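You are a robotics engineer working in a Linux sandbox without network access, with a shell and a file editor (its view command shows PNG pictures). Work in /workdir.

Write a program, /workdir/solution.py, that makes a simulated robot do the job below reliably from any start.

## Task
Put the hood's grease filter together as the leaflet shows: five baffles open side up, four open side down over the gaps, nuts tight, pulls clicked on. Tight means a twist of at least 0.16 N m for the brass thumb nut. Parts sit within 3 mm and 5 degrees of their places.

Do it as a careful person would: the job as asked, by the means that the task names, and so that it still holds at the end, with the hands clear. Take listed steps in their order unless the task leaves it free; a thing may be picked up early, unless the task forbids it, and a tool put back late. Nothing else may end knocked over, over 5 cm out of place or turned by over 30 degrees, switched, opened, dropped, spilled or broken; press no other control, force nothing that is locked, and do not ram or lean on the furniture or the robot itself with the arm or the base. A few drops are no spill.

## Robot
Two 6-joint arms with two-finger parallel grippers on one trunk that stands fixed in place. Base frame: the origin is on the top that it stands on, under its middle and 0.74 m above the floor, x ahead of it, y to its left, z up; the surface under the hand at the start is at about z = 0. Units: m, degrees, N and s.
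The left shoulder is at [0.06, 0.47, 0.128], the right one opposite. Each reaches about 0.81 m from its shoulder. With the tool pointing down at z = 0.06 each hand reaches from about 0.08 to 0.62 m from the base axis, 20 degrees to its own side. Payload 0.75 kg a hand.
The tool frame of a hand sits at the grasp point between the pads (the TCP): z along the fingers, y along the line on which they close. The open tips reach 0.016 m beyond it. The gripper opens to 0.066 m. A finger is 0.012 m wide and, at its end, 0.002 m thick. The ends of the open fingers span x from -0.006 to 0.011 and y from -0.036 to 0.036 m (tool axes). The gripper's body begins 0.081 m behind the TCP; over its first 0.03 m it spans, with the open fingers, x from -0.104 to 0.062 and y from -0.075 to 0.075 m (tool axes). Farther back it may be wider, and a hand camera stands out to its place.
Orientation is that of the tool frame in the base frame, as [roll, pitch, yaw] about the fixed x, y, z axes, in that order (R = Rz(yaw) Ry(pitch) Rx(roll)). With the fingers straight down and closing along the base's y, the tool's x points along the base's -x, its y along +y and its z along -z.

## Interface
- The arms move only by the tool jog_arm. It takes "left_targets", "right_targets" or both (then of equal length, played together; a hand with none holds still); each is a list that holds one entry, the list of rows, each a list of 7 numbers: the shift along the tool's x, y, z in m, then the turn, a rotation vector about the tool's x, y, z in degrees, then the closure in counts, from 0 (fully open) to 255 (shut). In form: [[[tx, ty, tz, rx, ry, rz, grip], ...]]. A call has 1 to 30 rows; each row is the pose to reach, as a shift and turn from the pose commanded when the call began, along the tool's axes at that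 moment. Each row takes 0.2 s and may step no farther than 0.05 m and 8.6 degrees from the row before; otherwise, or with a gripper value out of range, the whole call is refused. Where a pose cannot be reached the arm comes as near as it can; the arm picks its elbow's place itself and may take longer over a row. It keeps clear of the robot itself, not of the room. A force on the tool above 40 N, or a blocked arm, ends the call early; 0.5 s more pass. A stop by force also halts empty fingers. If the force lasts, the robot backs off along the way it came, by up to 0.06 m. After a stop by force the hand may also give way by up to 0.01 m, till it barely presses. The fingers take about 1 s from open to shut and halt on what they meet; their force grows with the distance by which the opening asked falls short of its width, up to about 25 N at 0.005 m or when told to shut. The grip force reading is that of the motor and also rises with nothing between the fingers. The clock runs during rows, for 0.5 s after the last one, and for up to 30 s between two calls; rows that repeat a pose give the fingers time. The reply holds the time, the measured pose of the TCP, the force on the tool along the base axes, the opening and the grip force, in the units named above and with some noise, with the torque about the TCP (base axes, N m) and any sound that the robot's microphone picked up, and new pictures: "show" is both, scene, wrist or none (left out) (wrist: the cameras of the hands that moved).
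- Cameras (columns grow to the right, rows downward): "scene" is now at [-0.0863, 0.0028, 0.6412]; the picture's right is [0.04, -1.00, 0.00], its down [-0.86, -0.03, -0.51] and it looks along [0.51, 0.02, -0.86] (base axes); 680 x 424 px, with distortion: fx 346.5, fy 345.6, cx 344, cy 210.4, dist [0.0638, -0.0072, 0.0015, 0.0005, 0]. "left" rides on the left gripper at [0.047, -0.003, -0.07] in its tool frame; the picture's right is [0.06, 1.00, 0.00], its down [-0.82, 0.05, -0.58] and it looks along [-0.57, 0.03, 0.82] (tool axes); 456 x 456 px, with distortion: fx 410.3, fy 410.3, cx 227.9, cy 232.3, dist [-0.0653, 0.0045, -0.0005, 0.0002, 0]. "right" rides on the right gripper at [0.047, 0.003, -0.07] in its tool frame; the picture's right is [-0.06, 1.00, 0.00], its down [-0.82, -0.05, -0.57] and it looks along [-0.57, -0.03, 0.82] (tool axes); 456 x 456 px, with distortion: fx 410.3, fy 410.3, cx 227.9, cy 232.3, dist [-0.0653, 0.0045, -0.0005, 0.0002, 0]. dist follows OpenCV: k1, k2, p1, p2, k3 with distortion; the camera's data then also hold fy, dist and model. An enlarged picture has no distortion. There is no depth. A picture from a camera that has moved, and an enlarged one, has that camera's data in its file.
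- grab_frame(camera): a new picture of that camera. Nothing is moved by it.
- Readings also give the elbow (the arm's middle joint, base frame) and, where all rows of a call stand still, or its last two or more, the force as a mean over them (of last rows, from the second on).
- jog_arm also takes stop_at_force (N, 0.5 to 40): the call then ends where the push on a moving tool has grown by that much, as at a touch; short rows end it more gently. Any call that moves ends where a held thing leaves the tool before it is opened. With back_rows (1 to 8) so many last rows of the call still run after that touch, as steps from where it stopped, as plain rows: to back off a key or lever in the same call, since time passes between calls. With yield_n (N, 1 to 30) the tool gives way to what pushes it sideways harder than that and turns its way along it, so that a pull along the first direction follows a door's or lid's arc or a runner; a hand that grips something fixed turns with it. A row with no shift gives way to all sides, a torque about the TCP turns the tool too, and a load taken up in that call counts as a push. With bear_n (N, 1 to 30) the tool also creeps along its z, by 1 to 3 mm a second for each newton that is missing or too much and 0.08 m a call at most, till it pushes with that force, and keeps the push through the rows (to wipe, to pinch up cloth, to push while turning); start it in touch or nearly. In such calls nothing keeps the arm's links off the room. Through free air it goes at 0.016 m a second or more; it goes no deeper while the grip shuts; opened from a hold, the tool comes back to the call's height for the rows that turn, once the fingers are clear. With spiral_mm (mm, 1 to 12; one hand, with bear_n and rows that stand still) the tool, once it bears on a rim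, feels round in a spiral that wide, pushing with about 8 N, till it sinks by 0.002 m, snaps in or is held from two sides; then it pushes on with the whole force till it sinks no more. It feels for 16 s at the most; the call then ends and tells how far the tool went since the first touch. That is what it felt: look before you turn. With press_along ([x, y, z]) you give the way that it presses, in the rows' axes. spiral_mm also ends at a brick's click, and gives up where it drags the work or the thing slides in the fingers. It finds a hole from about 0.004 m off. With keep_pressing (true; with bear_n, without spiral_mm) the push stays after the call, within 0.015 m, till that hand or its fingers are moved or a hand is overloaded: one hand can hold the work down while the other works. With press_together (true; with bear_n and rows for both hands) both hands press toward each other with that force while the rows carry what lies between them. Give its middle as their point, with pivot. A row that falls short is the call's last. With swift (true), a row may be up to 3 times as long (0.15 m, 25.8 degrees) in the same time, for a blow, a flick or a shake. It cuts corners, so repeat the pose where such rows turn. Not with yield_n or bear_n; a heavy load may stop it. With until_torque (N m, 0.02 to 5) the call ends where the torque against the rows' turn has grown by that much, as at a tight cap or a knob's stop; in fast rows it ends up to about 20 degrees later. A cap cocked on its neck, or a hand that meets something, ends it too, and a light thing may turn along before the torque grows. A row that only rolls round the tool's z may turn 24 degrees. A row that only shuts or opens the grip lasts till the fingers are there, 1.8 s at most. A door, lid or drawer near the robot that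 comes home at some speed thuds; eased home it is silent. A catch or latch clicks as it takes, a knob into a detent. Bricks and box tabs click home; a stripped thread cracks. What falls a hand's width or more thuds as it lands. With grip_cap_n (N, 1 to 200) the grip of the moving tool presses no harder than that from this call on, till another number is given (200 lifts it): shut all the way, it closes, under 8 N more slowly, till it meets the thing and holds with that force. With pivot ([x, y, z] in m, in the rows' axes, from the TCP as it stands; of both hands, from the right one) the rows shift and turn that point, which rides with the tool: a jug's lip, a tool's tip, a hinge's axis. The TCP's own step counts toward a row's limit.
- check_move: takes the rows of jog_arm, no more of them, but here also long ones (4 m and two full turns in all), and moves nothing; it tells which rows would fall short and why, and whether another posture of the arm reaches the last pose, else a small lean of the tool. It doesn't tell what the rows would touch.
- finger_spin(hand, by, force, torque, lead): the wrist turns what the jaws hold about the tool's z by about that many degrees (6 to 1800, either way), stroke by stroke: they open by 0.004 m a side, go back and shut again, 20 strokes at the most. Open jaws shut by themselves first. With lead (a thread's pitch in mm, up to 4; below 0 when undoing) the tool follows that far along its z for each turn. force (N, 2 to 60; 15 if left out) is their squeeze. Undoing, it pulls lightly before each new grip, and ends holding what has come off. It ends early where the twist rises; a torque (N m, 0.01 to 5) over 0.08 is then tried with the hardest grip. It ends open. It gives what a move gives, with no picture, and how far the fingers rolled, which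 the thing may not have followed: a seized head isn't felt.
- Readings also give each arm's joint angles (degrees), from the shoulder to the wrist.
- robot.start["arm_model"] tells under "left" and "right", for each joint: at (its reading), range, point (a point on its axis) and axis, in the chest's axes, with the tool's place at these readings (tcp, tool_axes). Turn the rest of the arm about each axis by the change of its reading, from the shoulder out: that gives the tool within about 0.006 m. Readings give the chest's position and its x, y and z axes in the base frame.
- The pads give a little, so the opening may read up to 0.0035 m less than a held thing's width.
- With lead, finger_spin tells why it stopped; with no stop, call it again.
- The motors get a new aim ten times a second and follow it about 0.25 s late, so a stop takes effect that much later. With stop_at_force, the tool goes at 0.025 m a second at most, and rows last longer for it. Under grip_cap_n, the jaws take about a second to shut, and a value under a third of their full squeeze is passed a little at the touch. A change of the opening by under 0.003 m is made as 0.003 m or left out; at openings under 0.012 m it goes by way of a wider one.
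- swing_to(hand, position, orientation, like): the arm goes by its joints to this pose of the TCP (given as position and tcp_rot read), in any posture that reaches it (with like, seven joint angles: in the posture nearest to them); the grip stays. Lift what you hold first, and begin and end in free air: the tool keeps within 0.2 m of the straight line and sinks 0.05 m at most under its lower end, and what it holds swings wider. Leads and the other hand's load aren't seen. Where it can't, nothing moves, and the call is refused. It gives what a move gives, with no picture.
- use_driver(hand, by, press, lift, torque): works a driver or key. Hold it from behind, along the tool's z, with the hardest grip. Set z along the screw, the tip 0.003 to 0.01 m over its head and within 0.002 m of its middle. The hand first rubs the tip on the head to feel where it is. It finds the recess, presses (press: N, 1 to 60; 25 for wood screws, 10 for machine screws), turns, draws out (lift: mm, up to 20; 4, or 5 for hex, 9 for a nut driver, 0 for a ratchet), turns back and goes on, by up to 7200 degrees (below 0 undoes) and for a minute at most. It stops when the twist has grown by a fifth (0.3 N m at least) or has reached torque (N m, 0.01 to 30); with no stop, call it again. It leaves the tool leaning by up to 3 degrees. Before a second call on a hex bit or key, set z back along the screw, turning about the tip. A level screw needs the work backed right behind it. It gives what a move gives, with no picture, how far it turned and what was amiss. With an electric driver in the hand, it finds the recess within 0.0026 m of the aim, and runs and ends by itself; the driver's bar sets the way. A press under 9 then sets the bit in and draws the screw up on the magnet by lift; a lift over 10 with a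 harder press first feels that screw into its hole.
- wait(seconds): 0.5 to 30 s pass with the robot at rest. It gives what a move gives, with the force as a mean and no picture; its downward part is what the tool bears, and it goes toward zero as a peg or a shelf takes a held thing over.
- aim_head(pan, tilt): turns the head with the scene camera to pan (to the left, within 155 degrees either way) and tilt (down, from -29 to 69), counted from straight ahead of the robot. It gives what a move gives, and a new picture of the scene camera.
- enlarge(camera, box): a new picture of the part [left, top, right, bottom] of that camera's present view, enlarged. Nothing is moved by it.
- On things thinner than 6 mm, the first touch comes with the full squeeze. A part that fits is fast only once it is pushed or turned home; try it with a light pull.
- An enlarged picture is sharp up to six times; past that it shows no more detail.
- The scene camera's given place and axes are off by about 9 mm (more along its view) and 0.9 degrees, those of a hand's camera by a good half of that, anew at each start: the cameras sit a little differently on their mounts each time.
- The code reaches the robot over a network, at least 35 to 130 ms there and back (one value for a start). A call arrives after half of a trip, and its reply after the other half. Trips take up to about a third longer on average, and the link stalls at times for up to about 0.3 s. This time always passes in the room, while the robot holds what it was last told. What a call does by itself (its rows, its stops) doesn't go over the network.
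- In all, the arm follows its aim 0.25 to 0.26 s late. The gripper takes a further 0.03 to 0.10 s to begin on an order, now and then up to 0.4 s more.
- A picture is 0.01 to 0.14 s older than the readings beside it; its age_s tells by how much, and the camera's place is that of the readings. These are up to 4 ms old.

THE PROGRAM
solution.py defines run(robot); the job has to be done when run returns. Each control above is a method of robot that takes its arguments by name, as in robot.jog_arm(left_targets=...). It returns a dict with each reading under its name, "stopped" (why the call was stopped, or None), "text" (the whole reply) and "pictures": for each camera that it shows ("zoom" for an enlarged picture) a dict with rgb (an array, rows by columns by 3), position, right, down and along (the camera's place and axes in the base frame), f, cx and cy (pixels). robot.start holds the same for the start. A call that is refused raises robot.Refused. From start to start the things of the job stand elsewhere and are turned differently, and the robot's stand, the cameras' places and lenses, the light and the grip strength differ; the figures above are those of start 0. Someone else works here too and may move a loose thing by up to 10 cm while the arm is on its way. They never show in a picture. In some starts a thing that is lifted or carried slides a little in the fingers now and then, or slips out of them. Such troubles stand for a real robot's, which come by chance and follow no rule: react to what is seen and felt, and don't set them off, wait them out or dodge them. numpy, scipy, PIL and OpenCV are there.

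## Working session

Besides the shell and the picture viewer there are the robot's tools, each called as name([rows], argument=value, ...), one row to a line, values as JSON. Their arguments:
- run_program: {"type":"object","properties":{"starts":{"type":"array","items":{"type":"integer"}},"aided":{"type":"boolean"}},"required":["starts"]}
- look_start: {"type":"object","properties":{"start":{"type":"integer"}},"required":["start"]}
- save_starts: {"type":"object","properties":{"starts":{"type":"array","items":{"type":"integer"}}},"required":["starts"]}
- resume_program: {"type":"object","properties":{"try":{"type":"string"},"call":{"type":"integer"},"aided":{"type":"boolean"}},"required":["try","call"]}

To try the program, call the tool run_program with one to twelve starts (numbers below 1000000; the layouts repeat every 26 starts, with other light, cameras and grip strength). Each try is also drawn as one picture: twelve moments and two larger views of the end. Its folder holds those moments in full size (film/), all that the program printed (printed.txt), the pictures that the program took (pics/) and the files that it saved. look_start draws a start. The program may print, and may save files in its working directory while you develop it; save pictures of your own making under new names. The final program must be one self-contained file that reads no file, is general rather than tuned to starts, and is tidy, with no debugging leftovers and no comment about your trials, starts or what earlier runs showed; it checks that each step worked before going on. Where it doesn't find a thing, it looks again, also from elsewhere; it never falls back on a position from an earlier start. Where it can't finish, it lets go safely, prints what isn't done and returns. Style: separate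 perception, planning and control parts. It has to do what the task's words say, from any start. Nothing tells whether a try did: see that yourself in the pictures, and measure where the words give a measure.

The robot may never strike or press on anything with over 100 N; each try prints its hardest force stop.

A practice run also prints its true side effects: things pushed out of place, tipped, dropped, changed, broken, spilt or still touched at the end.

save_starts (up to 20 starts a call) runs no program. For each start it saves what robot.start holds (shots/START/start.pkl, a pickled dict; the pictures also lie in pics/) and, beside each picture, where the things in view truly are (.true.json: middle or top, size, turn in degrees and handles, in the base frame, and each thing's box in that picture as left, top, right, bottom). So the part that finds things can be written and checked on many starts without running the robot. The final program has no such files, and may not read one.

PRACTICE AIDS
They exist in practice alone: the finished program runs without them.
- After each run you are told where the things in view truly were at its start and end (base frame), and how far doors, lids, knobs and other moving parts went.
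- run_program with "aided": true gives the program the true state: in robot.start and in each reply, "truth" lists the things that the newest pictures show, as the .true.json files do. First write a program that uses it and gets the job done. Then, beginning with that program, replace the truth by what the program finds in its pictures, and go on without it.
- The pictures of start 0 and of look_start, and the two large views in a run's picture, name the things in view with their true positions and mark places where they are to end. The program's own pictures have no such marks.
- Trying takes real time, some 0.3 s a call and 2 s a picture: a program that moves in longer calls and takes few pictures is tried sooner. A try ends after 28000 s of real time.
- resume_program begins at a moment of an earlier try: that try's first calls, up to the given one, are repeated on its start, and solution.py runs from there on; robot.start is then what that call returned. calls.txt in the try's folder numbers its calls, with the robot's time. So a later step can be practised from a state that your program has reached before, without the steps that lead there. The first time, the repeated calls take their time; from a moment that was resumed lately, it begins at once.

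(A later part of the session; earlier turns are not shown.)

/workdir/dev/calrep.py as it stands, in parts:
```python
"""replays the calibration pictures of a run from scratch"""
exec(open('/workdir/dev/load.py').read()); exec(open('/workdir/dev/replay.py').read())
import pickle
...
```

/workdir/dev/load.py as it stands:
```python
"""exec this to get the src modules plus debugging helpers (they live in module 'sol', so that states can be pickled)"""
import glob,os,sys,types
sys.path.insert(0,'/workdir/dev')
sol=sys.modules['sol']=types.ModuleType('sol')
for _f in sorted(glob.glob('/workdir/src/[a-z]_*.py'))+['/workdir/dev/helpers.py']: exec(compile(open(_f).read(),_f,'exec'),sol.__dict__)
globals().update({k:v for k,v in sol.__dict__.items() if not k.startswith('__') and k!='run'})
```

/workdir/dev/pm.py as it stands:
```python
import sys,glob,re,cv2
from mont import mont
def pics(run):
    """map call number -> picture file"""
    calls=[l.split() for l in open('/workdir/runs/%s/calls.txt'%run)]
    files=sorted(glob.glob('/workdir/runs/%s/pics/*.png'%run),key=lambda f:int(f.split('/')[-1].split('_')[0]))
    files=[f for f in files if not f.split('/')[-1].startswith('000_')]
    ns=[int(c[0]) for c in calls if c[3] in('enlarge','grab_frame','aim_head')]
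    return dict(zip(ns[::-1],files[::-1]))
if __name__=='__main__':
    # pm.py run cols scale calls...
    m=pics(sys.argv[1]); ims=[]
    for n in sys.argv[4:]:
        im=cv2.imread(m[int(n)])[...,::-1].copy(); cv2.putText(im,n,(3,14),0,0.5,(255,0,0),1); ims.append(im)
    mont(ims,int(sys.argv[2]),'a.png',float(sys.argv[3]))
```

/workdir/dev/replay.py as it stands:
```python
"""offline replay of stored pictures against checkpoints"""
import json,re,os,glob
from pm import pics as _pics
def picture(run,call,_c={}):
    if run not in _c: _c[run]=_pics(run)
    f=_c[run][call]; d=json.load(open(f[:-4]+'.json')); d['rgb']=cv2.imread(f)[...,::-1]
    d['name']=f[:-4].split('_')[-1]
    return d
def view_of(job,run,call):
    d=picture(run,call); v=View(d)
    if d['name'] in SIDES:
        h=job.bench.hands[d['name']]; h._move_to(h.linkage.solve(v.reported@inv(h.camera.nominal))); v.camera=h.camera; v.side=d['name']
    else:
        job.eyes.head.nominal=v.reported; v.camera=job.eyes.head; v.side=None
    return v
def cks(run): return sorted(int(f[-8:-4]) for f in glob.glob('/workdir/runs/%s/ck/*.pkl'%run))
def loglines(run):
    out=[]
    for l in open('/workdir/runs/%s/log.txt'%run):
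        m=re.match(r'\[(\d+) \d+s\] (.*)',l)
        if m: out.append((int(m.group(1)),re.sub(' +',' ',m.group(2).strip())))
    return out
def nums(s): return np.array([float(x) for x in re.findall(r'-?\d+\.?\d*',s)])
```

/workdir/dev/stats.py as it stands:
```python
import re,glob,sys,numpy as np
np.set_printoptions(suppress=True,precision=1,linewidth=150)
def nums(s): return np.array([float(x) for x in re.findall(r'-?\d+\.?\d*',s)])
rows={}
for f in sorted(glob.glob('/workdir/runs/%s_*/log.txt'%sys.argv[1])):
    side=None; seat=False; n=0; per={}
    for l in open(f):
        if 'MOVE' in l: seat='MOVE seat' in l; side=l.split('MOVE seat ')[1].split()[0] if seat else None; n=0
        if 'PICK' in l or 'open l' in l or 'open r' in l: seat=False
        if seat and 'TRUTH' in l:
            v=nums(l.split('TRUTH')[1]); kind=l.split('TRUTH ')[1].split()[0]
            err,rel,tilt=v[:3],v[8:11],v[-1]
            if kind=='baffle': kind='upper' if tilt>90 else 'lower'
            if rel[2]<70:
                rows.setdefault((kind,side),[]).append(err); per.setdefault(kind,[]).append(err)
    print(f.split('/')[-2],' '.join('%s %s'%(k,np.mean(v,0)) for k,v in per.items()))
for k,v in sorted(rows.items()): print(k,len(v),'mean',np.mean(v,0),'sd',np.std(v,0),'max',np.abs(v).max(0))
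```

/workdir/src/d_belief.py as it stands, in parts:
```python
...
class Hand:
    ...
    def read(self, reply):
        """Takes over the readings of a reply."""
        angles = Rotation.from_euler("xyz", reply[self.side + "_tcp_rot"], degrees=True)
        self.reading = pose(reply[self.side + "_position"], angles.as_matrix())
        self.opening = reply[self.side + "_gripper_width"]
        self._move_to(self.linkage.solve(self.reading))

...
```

```bash
cd /workdir; cat > /tmp/show.sh <<'EOF'
awk -F'[][ ]' -v a=$2 -v b=$3 '$2>=a && $2<=b' /workdir/runs/$1/log.txt | grep -v " dq \| frame [01]\.\|CK real" | cut -c1-${4:-200} | sed 's/  */ /g; s/frame err \[[^]]*\] foot.top err \[[^]]*\] //'
EOF
chmod +x /tmp/show.sh; /tmp/show.sh 034_start85 936 960; echo; /tmp/show.sh 034_start102 940 1000 | grep -v "ok w pull\|ok H pull" | head -90
```

```text
[936 1318s] ok w pull 0.87 ext 36 u 0.3 [-0. -0. 0. -0.1 0.1 -0. ] of 0.87/18 (#0)
[936 1318s] TRUTH pull err [-0.9 -0.5 1.4] true rel [ -3. -134. 89.] yaw -132.0 -91.0 tilt 1
[937 1320s] slid r 69 [-3. -0.1 -0.6 -0. 0.1 0.1] [0. 1. 3.]
[938 1320s] ok w pull 0.89 ext 37 u 0.4 [-0. -0. 0.1 -0.1 0.1 0. ] of 0.89/19 (#0)
[939 1320s] ok H pull 0.71 ext 27 u 0.7 [-0.1 0.1 -0. -0. 0. -0. ] of 0.71/9 0.76/12 (#0)
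[939 1320s] TRUTH pull err [-1.2 -0.8 1.5] true rel [ -4. -135. 55.] yaw -132.0 -91.0 tilt 1
[939 1320s] misfit 3.1 -0.5 [-3. -0.8 -0.5 -0.1 0.1 -0. ]
[940 1322s] slid r 69 [-1.2 -0.5 -1.1 -0. 0.2 0.1] [-4. -4. 0.]
[941 1322s] ok w pull 0.90 ext 38 u 0.3 [-0. -0. 0. -0. 0.1 0. ] of 0.90/20 (#0)
[941 1322s] TRUTH pull err [-1.1 -1.1 0.7] true rel [ -2. -135. 55.] yaw -132.0 -91.0 tilt 1
[941 1322s] misfit 1.5 -1.3 [-0.9 -1.1 -1.3 -0.1 0.2 0.1]
[942 1324s] slid r 69 [-0.8 -0.3 -0.9 -0. 0.2 0.1] [-1. -1. -2.]
[943 1324s] ok w pull 0.88 ext 40 u 0.3 [-0. -0. 0. -0. 0.1 0. ] of 0.88/20 (#0)
[943 1324s] TRUTH pull err [-1.7 -0.8 1. ] true rel [ -1. -135. 55.] yaw -132.0 -91.0 tilt 1
[943 1324s] misfit 1.0 -1.0 [-0.6 -0.8 -1. -0.1 0.2 0.1]
[944 1326s] slid r 64 [ 3.3 3.6 9.9 1.1 -1. -0.2] [ 1. 1. 15.]
[945 1326s] ok w pull 0.90 ext 49 u 3.3 [-1.4 -0. 1.3 0.2 16.2 0.1] of 0.56/7 0.90/18 (#1)
[945 1326s] TRUTH pull err [-1. -0.5 1.5] true rel [ 2. -132. 51.] yaw -134.0 -91.0 tilt 12
[945 1326s] misfit 0.6 11.5 [ 3.2 2.5 11. -9.9 10.7 -0.1]
[948 1340s] slid r 60 [ 2.9 3.3 5.7 0.6 -0.5 -0.4] [4. 3. 2.]
[949 1340s] ok w pull 0.79 ext 65 u 4.8 [-1.8 0. 1. 0.1 23.8 0. ] of 0.40/1 0.79/11 (#1)
[949 1340s] TRUTH pull err [-2.1 -1.3 1.2] true rel [ 2. -132. 47.] yaw -136.0 -91.0 tilt 19
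[949 1340s] misfit 2.8 7.8 [ 2.1 1.7 6.7 -15.8 16.7 -0.3]
[950 1342s] slid r 70 [-0.1 0.5 -0.7 -0.3 0. -0.2] [ 0. 1. -4.]
[951 1342s] ok w pull 0.86 ext 54 u 1.6 [ 0.5 0. 0.2 0.1 -8. 0. ] of 0.42/2 0.86/24 (#1)
[951 1342s] TRUTH pull err [-1.7 -1. 1.5] true rel [ -1. -135. 56.] yaw -136.0 -91.0 tilt 12
[952 1345s] slid r 69 [ 0.4 2.4 -0.8 0.2 -0.1 -0. ] [ 3. 5. -2.]
[953 1345s] ok w pull 0.85 ext 55 u 0.4 [ 0.1 -0. -0.1 -0. 0. 0. ] of 0.85/26 0.85/26 (#0)
[954 1345s] NO H pull 0.00 ext 0 u 0.0 [0. 0. 0. 0. 0. 0.] of 0.00/-0 (#0)
[954 1345s] TRUTH pull err [-1.1 -0.6 0.9] true rel [ 0. -132. 55.] yaw -135.0 -91.0 tilt 4
[954 1345s] misfit 2.7 -1.1 [ 1. 2.4 -1.1 0.2 -0.1 -0. ]
[955 1347s] slid r 69 [-0.8 0.7 -0.7 -0. -0. 0. ] [ 2. 3. -2.]
[956 1347s] ok w pull 0.86 ext 55 u 0.2 [-0. -0. 0. -0. -0. 0.] of 0.86/26 (#0)
[956 1347s] TRUTH pull err [-1.1 -0.6 0.9] true rel [ -1. -134. 55.] yaw -135.0 -91.0 tilt 4
[956 1347s] misfit 0.4 -1.1 [-0. 0.4 -1.1 -0. -0. 0.1]
[957 1349s] slid r 66 [ 3.2 4.3 11.7 1.4 -1.2 -0.1] [-1. -2. 14.]
[958 1349s] ok w pull 0.80 ext 67 u 1.7 [-2.5 -0.1 2. -0.1 7.5 -0. ] of 0.35/-2 0.80/26 (#1)
[958 1349s] TRUTH pull err [-3.1 -2.8 2.8] true rel [ 3. -130. 52.] yaw -136.0 -91.0 tilt 3
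[958 1349s] misfit 1.6 13.3 [ 2. 2.2 13.3 -3.9 4.1 -0.1]
[960 1358s] slid r 64 [ 3.8 4. 11.2 1.1 -1.4 -0.4] [3. 4. 2.]

[940 1389s] slid r 27 [ 0.4 -0.7 0.3 0.3 -0. 0.1] [-7. -2. 0.]
[941 1390s] open r 0 -> 22.4 [-9. -1. -0.] [ 1.6 0.4 0.9 0.3 -0.2 0.1]
[942 1392s] slid r 102 [ 0.6 -0.5 -2.8 -0.2 0.5 0.2] [ 0. 1. -3.]
[943 1392s] TRUTH pull err [0.5 0.8 1. ] true rel [ 238. -235. 89.] yaw 164.0 -91.0 tilt 1
[943 1392s] MOVE seat right (347 138 42.9 yaw -91.3 tilt 0.1) held [ 8.3 -0.1 12.4 0. 30.1 0. ] 0.8s
[945 1397s] TRUTH pull err [-1.8 0.7 0.8] true rel [ 5. 136. 90.] yaw 163.0 -91.0 tilt 1
[946 1399s] slid r 68 [ 1.1 -0.1 -1.1 -0.2 -0.1 0.2] [2. 4. 2.]
[948 1399s] TRUTH pull err [-1.2 0.5 0.6] true rel [ 5. 135. 55.] yaw 163.0 -91.0 tilt 1
[948 1399s] misfit 0.8 -1.3 [ 0.6 0.5 -1.3 -0.2 -0.3 0.2]
[949 1401s] slid r 68 [ 0.8 -0.4 -1.3 -0.3 0.1 -0. ] [ 6. 11. -1.]
[950 1401s] TRUTH pull err [-1.4 0.2 0.6] true rel [ 5. 135. 55.] yaw 163.0 -91.0 tilt 1
[950 1401s] misfit 0.4 -1.3 [ 0.3 0.2 -1.3 -0.3 -0.1 -0.1]
[951 1403s] slid r 65 [ 1.7 2.8 11.3 1.3 -0.1 -0.3] [3. 5. 8.]
[952 1403s] TRUTH pull err [-1.3 0.5 0.9] true rel [ 6. 138. 52.] yaw 163.0 -91.0 tilt 0
[952 1403s] misfit 4.1 11.5 [ 1.5 3.5 11.5 1.2 -0.3 -0.3]
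[953 1408s] slid r 65 [ 1.8 1.1 11.3 1.3 -0.2 -0.1] [5. 9. 4.]
[954 1408s] TRUTH pull err [-1.3 0.8 0.9] true rel [ 6. 136. 52.] yaw 163.0 -91.0 tilt 0
[954 1408s] misfit 2.6 11.5 [ 1.4 1.8 11.5 1.2 -0.4 -0.2]
[955 1409s] slid r 78 [ 1.4 -0.5 8.3 0.6 -0.1 0.2] [-2. -3. -3.]
[956 1409s] TRUTH pull err [-1. 1.3 0.8] true rel [ 5. 134. 65.] yaw 163.0 -91.0 tilt 1
[957 1411s] slid r 79 [ 2.1 0.5 9.7 0.9 -0.3 0.1] [-2. -3. 0.]
[959 1411s] TRUTH pull err [-1.2 1.1 1.2] true rel [ 6. 135. 65.] yaw 163.0 -91.0 tilt 1
[959 1411s] misfit 2.2 9.3 [ 1.7 1.1 9.3 0.6 -0.4 0.1]
[960 1413s] slid r 66 [ 1.6 -1.3 -2.6 0.1 0.1 -0.1] [1. 1. 2.]
[961 1413s] TRUTH pull err [-1.1 1.2 0.5] true rel [ 5. 133. 54.] yaw 163.0 -91.0 tilt 1
[961 1413s] misfit 1.1 -2.5 [ 0.7 -0.8 -2.5 0. -0. -0.2]
[962 1414s] slid r 69 [ 1. -1.5 0.3 -0.2 0.2 -0.1] [ -5. -10. -1.]
[963 1414s] TRUTH pull err [-1.3 1.1 1.2] true rel [ 5. 133. 56.] yaw 163.0 -91.0 tilt 2
[963 1414s] misfit 1.1 0.2 [ 0.5 -0.9 0.2 -0.3 0.1 -0.2]
[964 1417s] slid r 65 [ 2.2 3. 11.2 1.3 -0. -0.3] [ 1. 1. 11.]
[965 1417s] TRUTH pull err [-1.1 0.7 0.9] true rel [ 6. 138. 52.] yaw 163.0 -91.0 tilt 1
[965 1417s] misfit 4.4 11.4 [ 1.8 3.7 11.4 1.3 -0.2 -0.3]
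[966 1422s] slid r 65 [ 0.4 2.4 11.1 1. -0. -0.2] [2. 3. 3.]
[967 1422s] TRUTH pull err [-1.9 1.2 0.7] true rel [ 5. 137. 52.] yaw 163.0 -91.0 tilt 3
[967 1422s] misfit 3.5 11.3 [-0. 3.2 11.3 1. -0.2 -0.3]
[968 1423s] slid r 71 [-1.7 -0.2 1.1 0. 0.2 0.6] [-1. -1. -3.]
[969 1423s] TRUTH pull err [-1.1 1.5 0.5] true rel [ 2. 134. 58.] yaw 164.0 -91.0 tilt 4
[970 1424s] slid r 69 [-0.6 0.2 0. 0.1 0.1 0.1] [5. 9. 1.]
[972 1424s] TRUTH pull err [-1.7 0.5 0.9] true rel [ 4. 135. 56.] yaw 164.0 -91.0 tilt 4
[972 1424s] misfit 1.0 -0.0 [-0.9 0.5 -0. -0.1 -0.1 0. ]
[973 1426s] slid r 68 [-1. -0.1 -1.1 0.1 0.4 0.1] [ 3. 7. -0.]
[974 1426s] TRUTH pull err [-1. 1.4 1. ] true rel [ 3. 134. 55.] yaw 164.0 -91.0 tilt 4
[974 1426s] misfit 1.4 -1.0 [-1.2 0.4 -1. 0.1 0.3 0.1]
[975 1428s] slid r 73 [ 1.7 1. 3.9 0.4 -0.2 -0. ] [4. 7. 1.]
[976 1428s] TRUTH pull err [-1.3 1.4 0.8] true rel [ 6. 135. 60.] yaw 163.0 -91.0 tilt 3
[976 1428s] misfit 2.2 3.9 [ 1.5 1.4 3.9 0.3 -0.4 -0.1]
[977 1430s] slid r 65 [ 0.6 -1.1 -3.8 0.1 0.4 -0.1] [ 5. 11. 2.]
[978 1430s] TRUTH pull err [-2.2 1.3 1.2] true rel [ 5. 133. 52.] yaw 163.0 -91.0 tilt 4
[978 1430s] misfit 0.9 -3.8 [-0.5 -0.7 -3.8 0. 0.3 -0.1]
[979 1432s] slid r 64 [ 0.9 1.2 10.8 1.1 0. 0.2] [ 2. 2. 14.]
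[980 1432s] TRUTH pull err [-1.3 2.1 0.7] true rel [ 5. 135. 52.] yaw 164.0 -91.0 tilt 7
[980 1432s] misfit 2.4 11.3 [ 0.5 2.1 11.3 1.1 -0.1 0.2]
[981 1436s] slid r 65 [ 1. 0.9 11.2 0.9 -0.2 -0.2] [4. 6. 2.]
[982 1436s] TRUTH pull err [-1.2 1.9 0.8] true rel [ 5. 135. 52.] yaw 164.0 -91.0 tilt 8
[982 1436s] misfit 2.0 11.3 [ 0.5 1.9 11.3 -0.1 -0.3 -0.2]
[983 1438s] slid r 72 [-0.6 -1.3 2.8 -0.1 0.1 0.3] [-2. -3. -2.]
[984 1438s] TRUTH pull err [-1.6 1.8 -0. ] true rel [ 4. 133. 61.] yaw 164.0 -91.0 tilt 9
[985 1440s] slid r 65 [-0.2 -0.2 -3.7 -0.3 0.1 0.4] [ 6. 12. -1.]
[987 1440s] TRUTH pull err [-1.4 1.8 -0.4] true rel [ 4. 133. 54.] yaw 164.0 -91.0 tilt 7
[987 1440s] misfit 0.7 -3.3 [-0.5 -0.2 -3.3 -1.2 0.2 0.2]
[988 1442s] slid r 64 [ 1.5 0.8 11. 1.1 -0.1 0. ] [3. 8. 5.]
[989 1442s] TRUTH pull err [-2. 1.8 0.7] true rel [ 6. 135. 52.] yaw 164.0 -91.0 tilt 5
[989 1442s] misfit 2.1 11.2 [ 0.9 1.8 11.2 0.3 -0.2 0. ]
[990 1447s] slid r 64 [ 1.9 0.6 11. 1.1 -0.2 -0.5] [5. 8. 4.]
[991 1447s] TRUTH pull err [-1.4 1.5 0.7] true rel [ 6. 135. 52.] yaw 164.0 -91.0 tilt 5
[991 1447s] misfit 2.3 11.2 [ 1.5 1.5 11.2 0.4 -0.3 -0.4]
[992 1449s] slid r 72 [ 0.6 -1.3 2.8 -0.1 0.2 0.1] [-0. -0. -2.]
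[992 1449s] SETBACK the pull doesn't go into its seat
[993 1450s] slid r 104 [ 0.3 -1.7 -1.1 -0.4 0.1 0.3] [ 1. 4. -3.]
[993 1450s] MOVE set down right (170 36 14.0 yaw 0.0 tilt 0.0) held [ 9.1 -0. 11.6 0.2 34.4 0.1] 0.8s
[995 1455s] TRUTH pull err [-2.5 -0.3 0.5] true rel [-172. 30. 91.] yaw -104.0 -91.0 tilt 5
[996 1457s] slid r 39 [ 0.1 -1.3 1.2 -0.2 0.4 -0. ] [-2. -2. 1.]
[998 1457s] TRUTH pull err [-0.5 -0.3 -1.6] true rel [-172. 32. 27.] yaw -104.0 -91.0 tilt 4
[999 1459s] slid r 28 [ 0.2 -0.4 2.2 0.2 -0.1 0.1] [1. 2. 2.]
[1000 1460s] open r 32 -> 32.3 [-1. -3. 3.] [ 0.3 -0.1 1.5 0.4 0.3 -0.1]
```

```bash
cd /workdir; python3 dev/stats.py 034 | tail -22; grep -h -i "pull" runs/034_start85/printed.txt | head; python3 - <<'EOF'
import json,glob
d=json.load(open(glob.glob('/workdir/shots/0/pics/*scene*.true.json')[0]))
ts=d['things'] if isinstance(d,dict) else d
for t in ts:
    if 'pull' in t['name'] or 'nut' in t['name']: print(t)
EOF
/tmp/show.sh 034_start98 1025 1085 | grep -v "ok w pull\|ok H pull"
```

```text
034_start100 lower [-0.2  0.1  0.3]
034_start101 lower [-0.   0.3  0.5] upper [-0.1  0.6 -0.3] bar [0.7 1.3 0.3] nut [-0.8 54.9  6.4]
034_start102 lower [-0.2  0.   0.6] upper [-0.1  0.6 -0.4] bar [-0.2  0.3  0.7] nut [-31.8  50.   15.1] pull [-1.1  0.6  1.9]
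034_start78 lower [-0.8 -0.5  0.2] upper [-0.7  0.3 -0.3] bar [-0.3  0.3  0.1] nut [47.5 63.9 14.4] pull [-0.4 -1.1  2.4]
034_start79 lower [-0.2 -0.1  0.1] upper [-0.7  0.2  0. ] bar [-0.4  0.   0.2] nut [ 76.5 256.5  33.1] pull [-0.2 -0.2  1.7]
034_start81 lower [-0.1 -0.1  0.9] upper [-0.3 -0.4 -0. ] bar [0.2 0.1 0.1] nut [ -0.6 121.7  16. ] pull [-0.1  0.5  1.2]
034_start82 lower [-0.1  0.2  0.1] upper [ 0.5 -0.5 -0.8] bar [ 0.2 -1.7 -0.3] nut [-2.  72.7  8.2] pull [-0.7  0.2  0.7]
034_start83 lower [-0.1  0.1  0.6] upper [-0.3 -0.  -0.2] bar [-0.4 -0.   0.3] nut [65.  18.7 27. ] pull [ 0.4 -0.4  0.8]
034_start85 lower [-0.6 -0.3  0.5] upper [-0.4 -0.2 -0. ] bar [-0.5 -0.5  0.8] nut [-78.9 149.7  18.8] pull [-1.2 -1.   1.3]
034_start88 lower [ 0.1 15.1  0.3]
034_start98 lower [-0.7 -0.   0.6] upper [-0.4  0.1 -0.5] bar [-0.6  0.1  0.3] nut [-79.6  19.4  10. ] pull [ 0.5 -0.6  1.4]
034_start99 lower [-0.3 -0.3  0.3] upper [-0.1 -0.3 -0.1] bar [-0.4 -0.5 -0.1] nut [ -8.4 125.3  15.8] pull [ 0.4 -0.4  1.1]
('bar', 'left') 114 mean [-0.   0.3  0.3] sd [0.9 1.1 0.5] max [2.1 2.5 1.8]
('bar', 'right') 67 mean [-0.2 -0.7  0.1] sd [0.7 1.4 0.6] max [1.8 2.8 1.4]
('lower', 'left') 205 mean [-0.3 -0.1  0.4] sd [0.7 0.4 0.5] max [2.  1.2 2. ]
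('lower', 'right') 126 mean [-0.3  1.9  0.5] sd [0.7 9.4 0.7] max [ 2.1 48.3  2.1]
('nut', 'left') 31 mean [ 0.1 51.7  5.9] sd [ 1.1 87.5 13.4] max [  2.9 203.   49.6]
('nut', 'right') 138 mean [  0.7 104.6  18.3] sd [ 98.3 149.6  26.1] max [338.2 516.8  85.5]
('pull', 'left') 30 mean [-0.5  0.4  1.8] sd [1.6 1.  2. ] max [4.1 3.1 7.1]
('pull', 'right') 97 mean [-0.5 -0.3  1.5] sd [1.2 1.2 1.7] max [ 3.1  4.4 12.8]
('upper', 'left') 158 mean [-0.3  0.1 -0.2] sd [0.7 0.5 0.5] max [3.5 1.5 1.6]
('upper', 'right') 84 mean [-0.3 -0.1 -0.3] sd [0.8 0.5 0.6] max [2.7 0.9 1.9]
{'name': 'black pull', 'centre': [0.39, -0.34, 0.023], 'size': [0.024, 0.023, 0.028], 'yaw': 90.0, 'tilt': 0, 'foot_top_z': [0.009, 0.037], 'box': [506, 160, 521, 174]}
{'name': 'black pull', 'centre': [0.071, -0.299, 0.014], 'size': [0.024, 0.023, 0.028], 'yaw': -29.0, 'tilt': 0, 'foot_top_z': [0.0, 0.028], 'box': [518, 308, 537, 324]}
{'name': 'brass thumb nut', 'centre': [0.279, -0.489, 0.007], 'size': [0.026, 0.026, 0.013], 'yaw': -25.0, 'tilt': 0, 'foot_top_z': [0.0, 0.013], 'box': [591, 211, 607, 223]}
{'name': 'brass thumb nut', 'centre': [0.115, -0.09, 0.007], 'size': [0.026, 0.026, 0.013], 'yaw': -2.0, 'tilt': 0, 'foot_top_z': [0.0, 0.013], 'box': [395, 281, 410, 296]}
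[1025 1550s] slid l 104 [ 0.3 0.7 -0.8 0.1 0.1 -0. ] [ 1. -1. -3.]
[1027 1550s] misfit 0.7 0.2 [-0.4 0.5 0.2 -0. 0. 0. ]
[1027 1550s] TRUTH pull err [-2.1 0.5 0.3] true rel [ 5. 135. 43.] yaw 26.0 -92.0 tilt 0
[1027 1550s] UPRIGHT left [-168. 168.]
[1030 1554s] slid l 90 [ 0.8 0.6 1.6 -0.2 -0.1 0. ] [ 1. -1. 2.]
[1032 1556s] slid l 82 [ 0.3 0.9 1.6 -0.1 0. 0. ] [1. 0. 2.]
[1033 1557s] slid l 74 [ 0.4 0.6 1.3 -0.2 -0. -0. ] [-1. 1. 6.]
[1034 1559s] slid l 74 [ 0.4 0.6 1.2 -0.2 -0. -0. ] [ 1. -0. 6.]
[1035 1560s] slid l 74 [ 0.4 0.6 1.2 -0.2 -0. -0. ] [-1. 0. 7.]
[1036 1561s] slid l 74 [ 0.4 0.7 1.1 -0.1 -0.2 -0. ] [ 0. 1. 11.]
[1037 1562s] slid l 74 [ 0.4 0.7 1. -0.1 -0.2 -0. ] [ 1. -2. 15.]
[1038 1564s] slid l 74 [ 0.4 0.8 0.9 0. -0.2 -0. ] [ 1. -1. 15.]
[1039 1565s] slid l 87 [ 0.4 0.1 -0.7 0.2 0. 0. ] [ 0. 0. -3.]
[1041 1566s] slid l 81 [ 0.1 0.8 0.6 -0.3 -0.4 -0. ] [ 1. -0. 2.]
[1042 1568s] slid l 74 [ 0.2 0.1 1. 0. -0.1 0.1] [-3. 4. 6.]
[1043 1569s] slid l 74 [ 0.2 0.1 1. 0. -0.1 0.1] [ 0. -0. 6.]
[1044 1570s] slid l 74 [ 0.2 0.1 1. 0. -0.1 0.1] [-0. -2. 9.]
[1045 1572s] slid l 74 [ 0.2 0.2 0.9 0. -0.1 0.1] [-1. 1. 10.]
[1046 1573s] slid l 74 [ 0.1 0.2 0.8 0.1 -0. 0.1] [ 1. -2. 15.]
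[1047 1574s] slid l 74 [ 0.2 0.3 0.7 0.1 -0. -0. ] [-1. -0. 15.]
[1048 1575s] slid l 87 [ 0.8 -0.5 -1.4 0.2 0.2 0. ] [ 1. -0. -4.]
[1050 1577s] slid l 80 [ 0.1 0.1 0. 0.1 -0. 0. ] [ 1. -0. 2.]
[1051 1578s] slid l 74 [ 0.2 -0.6 1. 0.1 0.3 -0. ] [ 1. -1. 4.]
[1052 1580s] slid l 74 [ 0.2 -0.6 1. 0.1 0.3 -0. ] [-0. 1. 5.]
[1053 1581s] slid l 74 [ 0.2 -0.7 0.9 0. 0.2 -0. ] [ 1. -1. 8.]
[1054 1582s] slid l 74 [ 0.1 -0.6 0.8 -0. 0.1 -0. ] [ 3. -2. 12.]
[1055 1583s] slid l 74 [ 0.1 -0.5 0.7 -0.1 0. -0.1] [ 0. -1. 14.]
[1056 1585s] slid l 74 [ 0.2 -0.3 0.6 0. 0. -0.1] [ 1. -1. 16.]
[1057 1586s] slid l 87 [ 0.4 -0.6 -1.5 0.2 0.3 -0.2] [ 0. -1. -3.]
[1058 1587s] slid l 105 [ 0.1 -0.5 -0.1 0.1 0.4 -0.3] [ 2. -1. -3.]
[1060 1587s] misfit 0.3 0.7 [ 0.1 0.3 0.7 0.1 0.1 -0. ]
[1060 1587s] TRUTH pull err [-1.7 0.2 -0.2] true rel [ 5. 135. 43.] yaw 26.0 -92.0 tilt 0
[1060 1587s] SETBACK the pull didn't snap on
[1061 1590s] slid l 154 [ 0.1 -0.1 -0.8 0. 0.2 -0. ] [ 0. 0. -3.]
[1061 1590s] UPRIGHT left [-168. 168.]
[1064 1593s] slid l 89 [-0.1 -0.2 0.7 0. 0.1 -0.2] [ 0. -1. 2.]
[1066 1594s] slid l 80 [-0.3 -0. -0.3 0. 0.2 -0.2] [ 1. -1. 2.]
[1067 1596s] slid l 74 [ 0.2 -0.5 1.3 -0.1 -0.1 0. ] [ 0. -0. 6.]
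[1068 1597s] slid l 74 [ 0.2 -0.4 1.2 -0.1 -0.1 0. ] [ 1. -1. 7.]
[1069 1598s] slid l 74 [ 0.1 -0.4 1.2 -0.1 -0.1 0. ] [-0. 0. 8.]
[1070 1600s] slid l 74 [ 0.1 -0.3 1.1 -0.1 -0.2 0. ] [-0. -1. 10.]
[1071 1601s] slid l 74 [-0. -0.2 1. 0. -0.1 0. ] [ 3. -2. 13.]
[1072 1602s] slid l 74 [ 0. -0.1 1. 0.1 -0.2 0. ] [-0. -1. 15.]
[1073 1603s] slid l 87 [-0. 0.1 -0.7 0.2 0.1 0. ] [ 1. -0. -4.]
[1075 1605s] slid l 81 [-0.3 -0.3 0.5 0.2 0.2 0. ] [ 0. -0. 2.]
[1076 1606s] slid l 74 [ 0.5 -0.2 1.4 0. 0.1 -0. ] [1. 0. 5.]
[1077 1608s] slid l 74 [ 0.5 -0.2 1.3 0. 0.1 -0. ] [-0. -0. 6.]
[1078 1609s] slid l 74 [ 0.7 -0.3 1.2 0. -0.1 -0. ] [ 1. -0. 9.]
[1079 1610s] slid l 74 [ 0.6 -0.2 1.2 -0. -0.2 -0. ] [ 3. -3. 13.]
[1080 1611s] slid l 74 [ 0.6 -0.2 1.1 -0.1 -0.2 -0. ] [ 2. -3. 14.]
[1081 1613s] slid l 74 [ 0.6 0. 1. -0.1 -0.2 -0.1] [ 1. -2. 16.]
[1082 1614s] slid l 88 [ 0.6 -0.3 -0.5 0. 0. -0.1] [ 0. 0. -3.]
[1084 1615s] slid l 81 [ 0.6 -0.1 0.6 -0.1 -0.1 -0.1] [-1. -0. 2.]
[1085 1617s] slid l 74 [ 0.3 0.2 1.2 -0.1 -0.3 -0.1] [ 1. -1. 8.]
```

```bash
cd /workdir; cat > /tmp/t31.py <<'EOF'
exec(open('/workdir/dev/load.py').read()); exec(open('/workdir/dev/replay.py').read())
for run in sorted(d.split('/')[-1] for d in glob.glob('/workdir/runs/034_start*')):
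    L=loglines(run); out=[]
    for i,(c,l) in enumerate(L):
        if l.startswith('UPRIGHT') and 'TRUTH pull' in L[i-2][1]+L[i-1][1]:
            t=L[i-2][1] if 'TRUTH' in L[i-2][1] else L[i-1][1]; v=nums(t)
            k=next((k for k in range(i,len(L)) if 'snap' in L[k][1] and 'TEXT' in L[k][1]),None)
            f=[nums(m)[-1] for _,m in L[i:k+2] if m.startswith('slid')] if k else []
            out.append('err %s rel %s fyaw %s push %s'%(v[:3],v[8:11],v[12],f[-3:]))
    for o in out: print(run[4:],o.replace('np.float64',''))
EOF
python3 /tmp/t31.py
```

```text
start102 err [1.2 0.1 0.7] rel [  -4. -135.   43.] fyaw -91.0 push [(12.0), (12.0), (16.0)]
start102 err [-0.3  0.2  1.5] rel [  4. 135.  43.] fyaw -92.0 push [(14.0), (16.0), (13.0)]
start78 err [ 0.7 -0.9  0.2] rel [   1. -134.   43.] fyaw -90.0 push [(9.0), (14.0), (15.0)]
start78 err [-1.  -0.2  0.5] rel [  0. 135.  43.] fyaw -90.0 push [(9.0), (12.0), (16.0)]
start79 err [-0.3  0.5  0.4] rel [  3. 135.  43.] fyaw -91.0 push [(14.0), (14.0), (12.0)]
start79 err [ 0.6 -0.1  0.6] rel [  -3. -135.   43.] fyaw -91.0 push [(11.0), (14.0), (15.0)]
start81 err [-0.4  0.1  0.6] rel [   3. -135.   43.] fyaw -89.0 push [(12.0), (14.0), (14.0)]
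start81 err [2.6 1.  0.2] rel [ -4. 134.  43.] fyaw -89.0 push [(13.0), (14.0), (14.0)]
start82 err [ 0.9 -0.3  0.4] rel [   5. -135.   43.] fyaw -88.0 push [(12.0), (16.0), (15.0)]
start82 err [-1.7  0.3  0.3] rel [ -4. 135.  43.] fyaw -88.0 push [(11.0), (13.0), (17.0)]
start83 err [-0.4 -0.8  0.9] rel [  -5. -134.   43.] fyaw -92.0 push [(12.0), (14.0), (16.0)]
start83 err [0.8 0.1 0.4] rel [  5. 135.  43.] fyaw -92.0 push [(11.0), (15.0), (15.0)]
start85 err [-0.2 -0.6  0.2] rel [  -2. -135.   43.] fyaw -91.0 push [(13.0), (14.0), (15.0)]
start85 err [1.1 0.2 0.4] rel [  1. 135.  43.] fyaw -91.0 push [(10.0), (16.0), (15.0)]
start98 err [ 1.6 -0.2  1.3] rel [  -5. -135.   43.] fyaw -92.0 push [(14.0), (15.0), (15.0)]
start98 err [-2.1  0.5  0.3] rel [  5. 135.  43.] fyaw -92.0 push [(14.0), (17.0), (-2.0)]
start99 err [0.3 0.2 0.4] rel [   1. -135.   43.] fyaw -90.0 push [(12.0), (17.0), (16.0)]
start99 err [0.3 0.3 0.4] rel [ -1. 135.  43.] fyaw -90.0 push [(13.0), (14.0), (13.0)]
```

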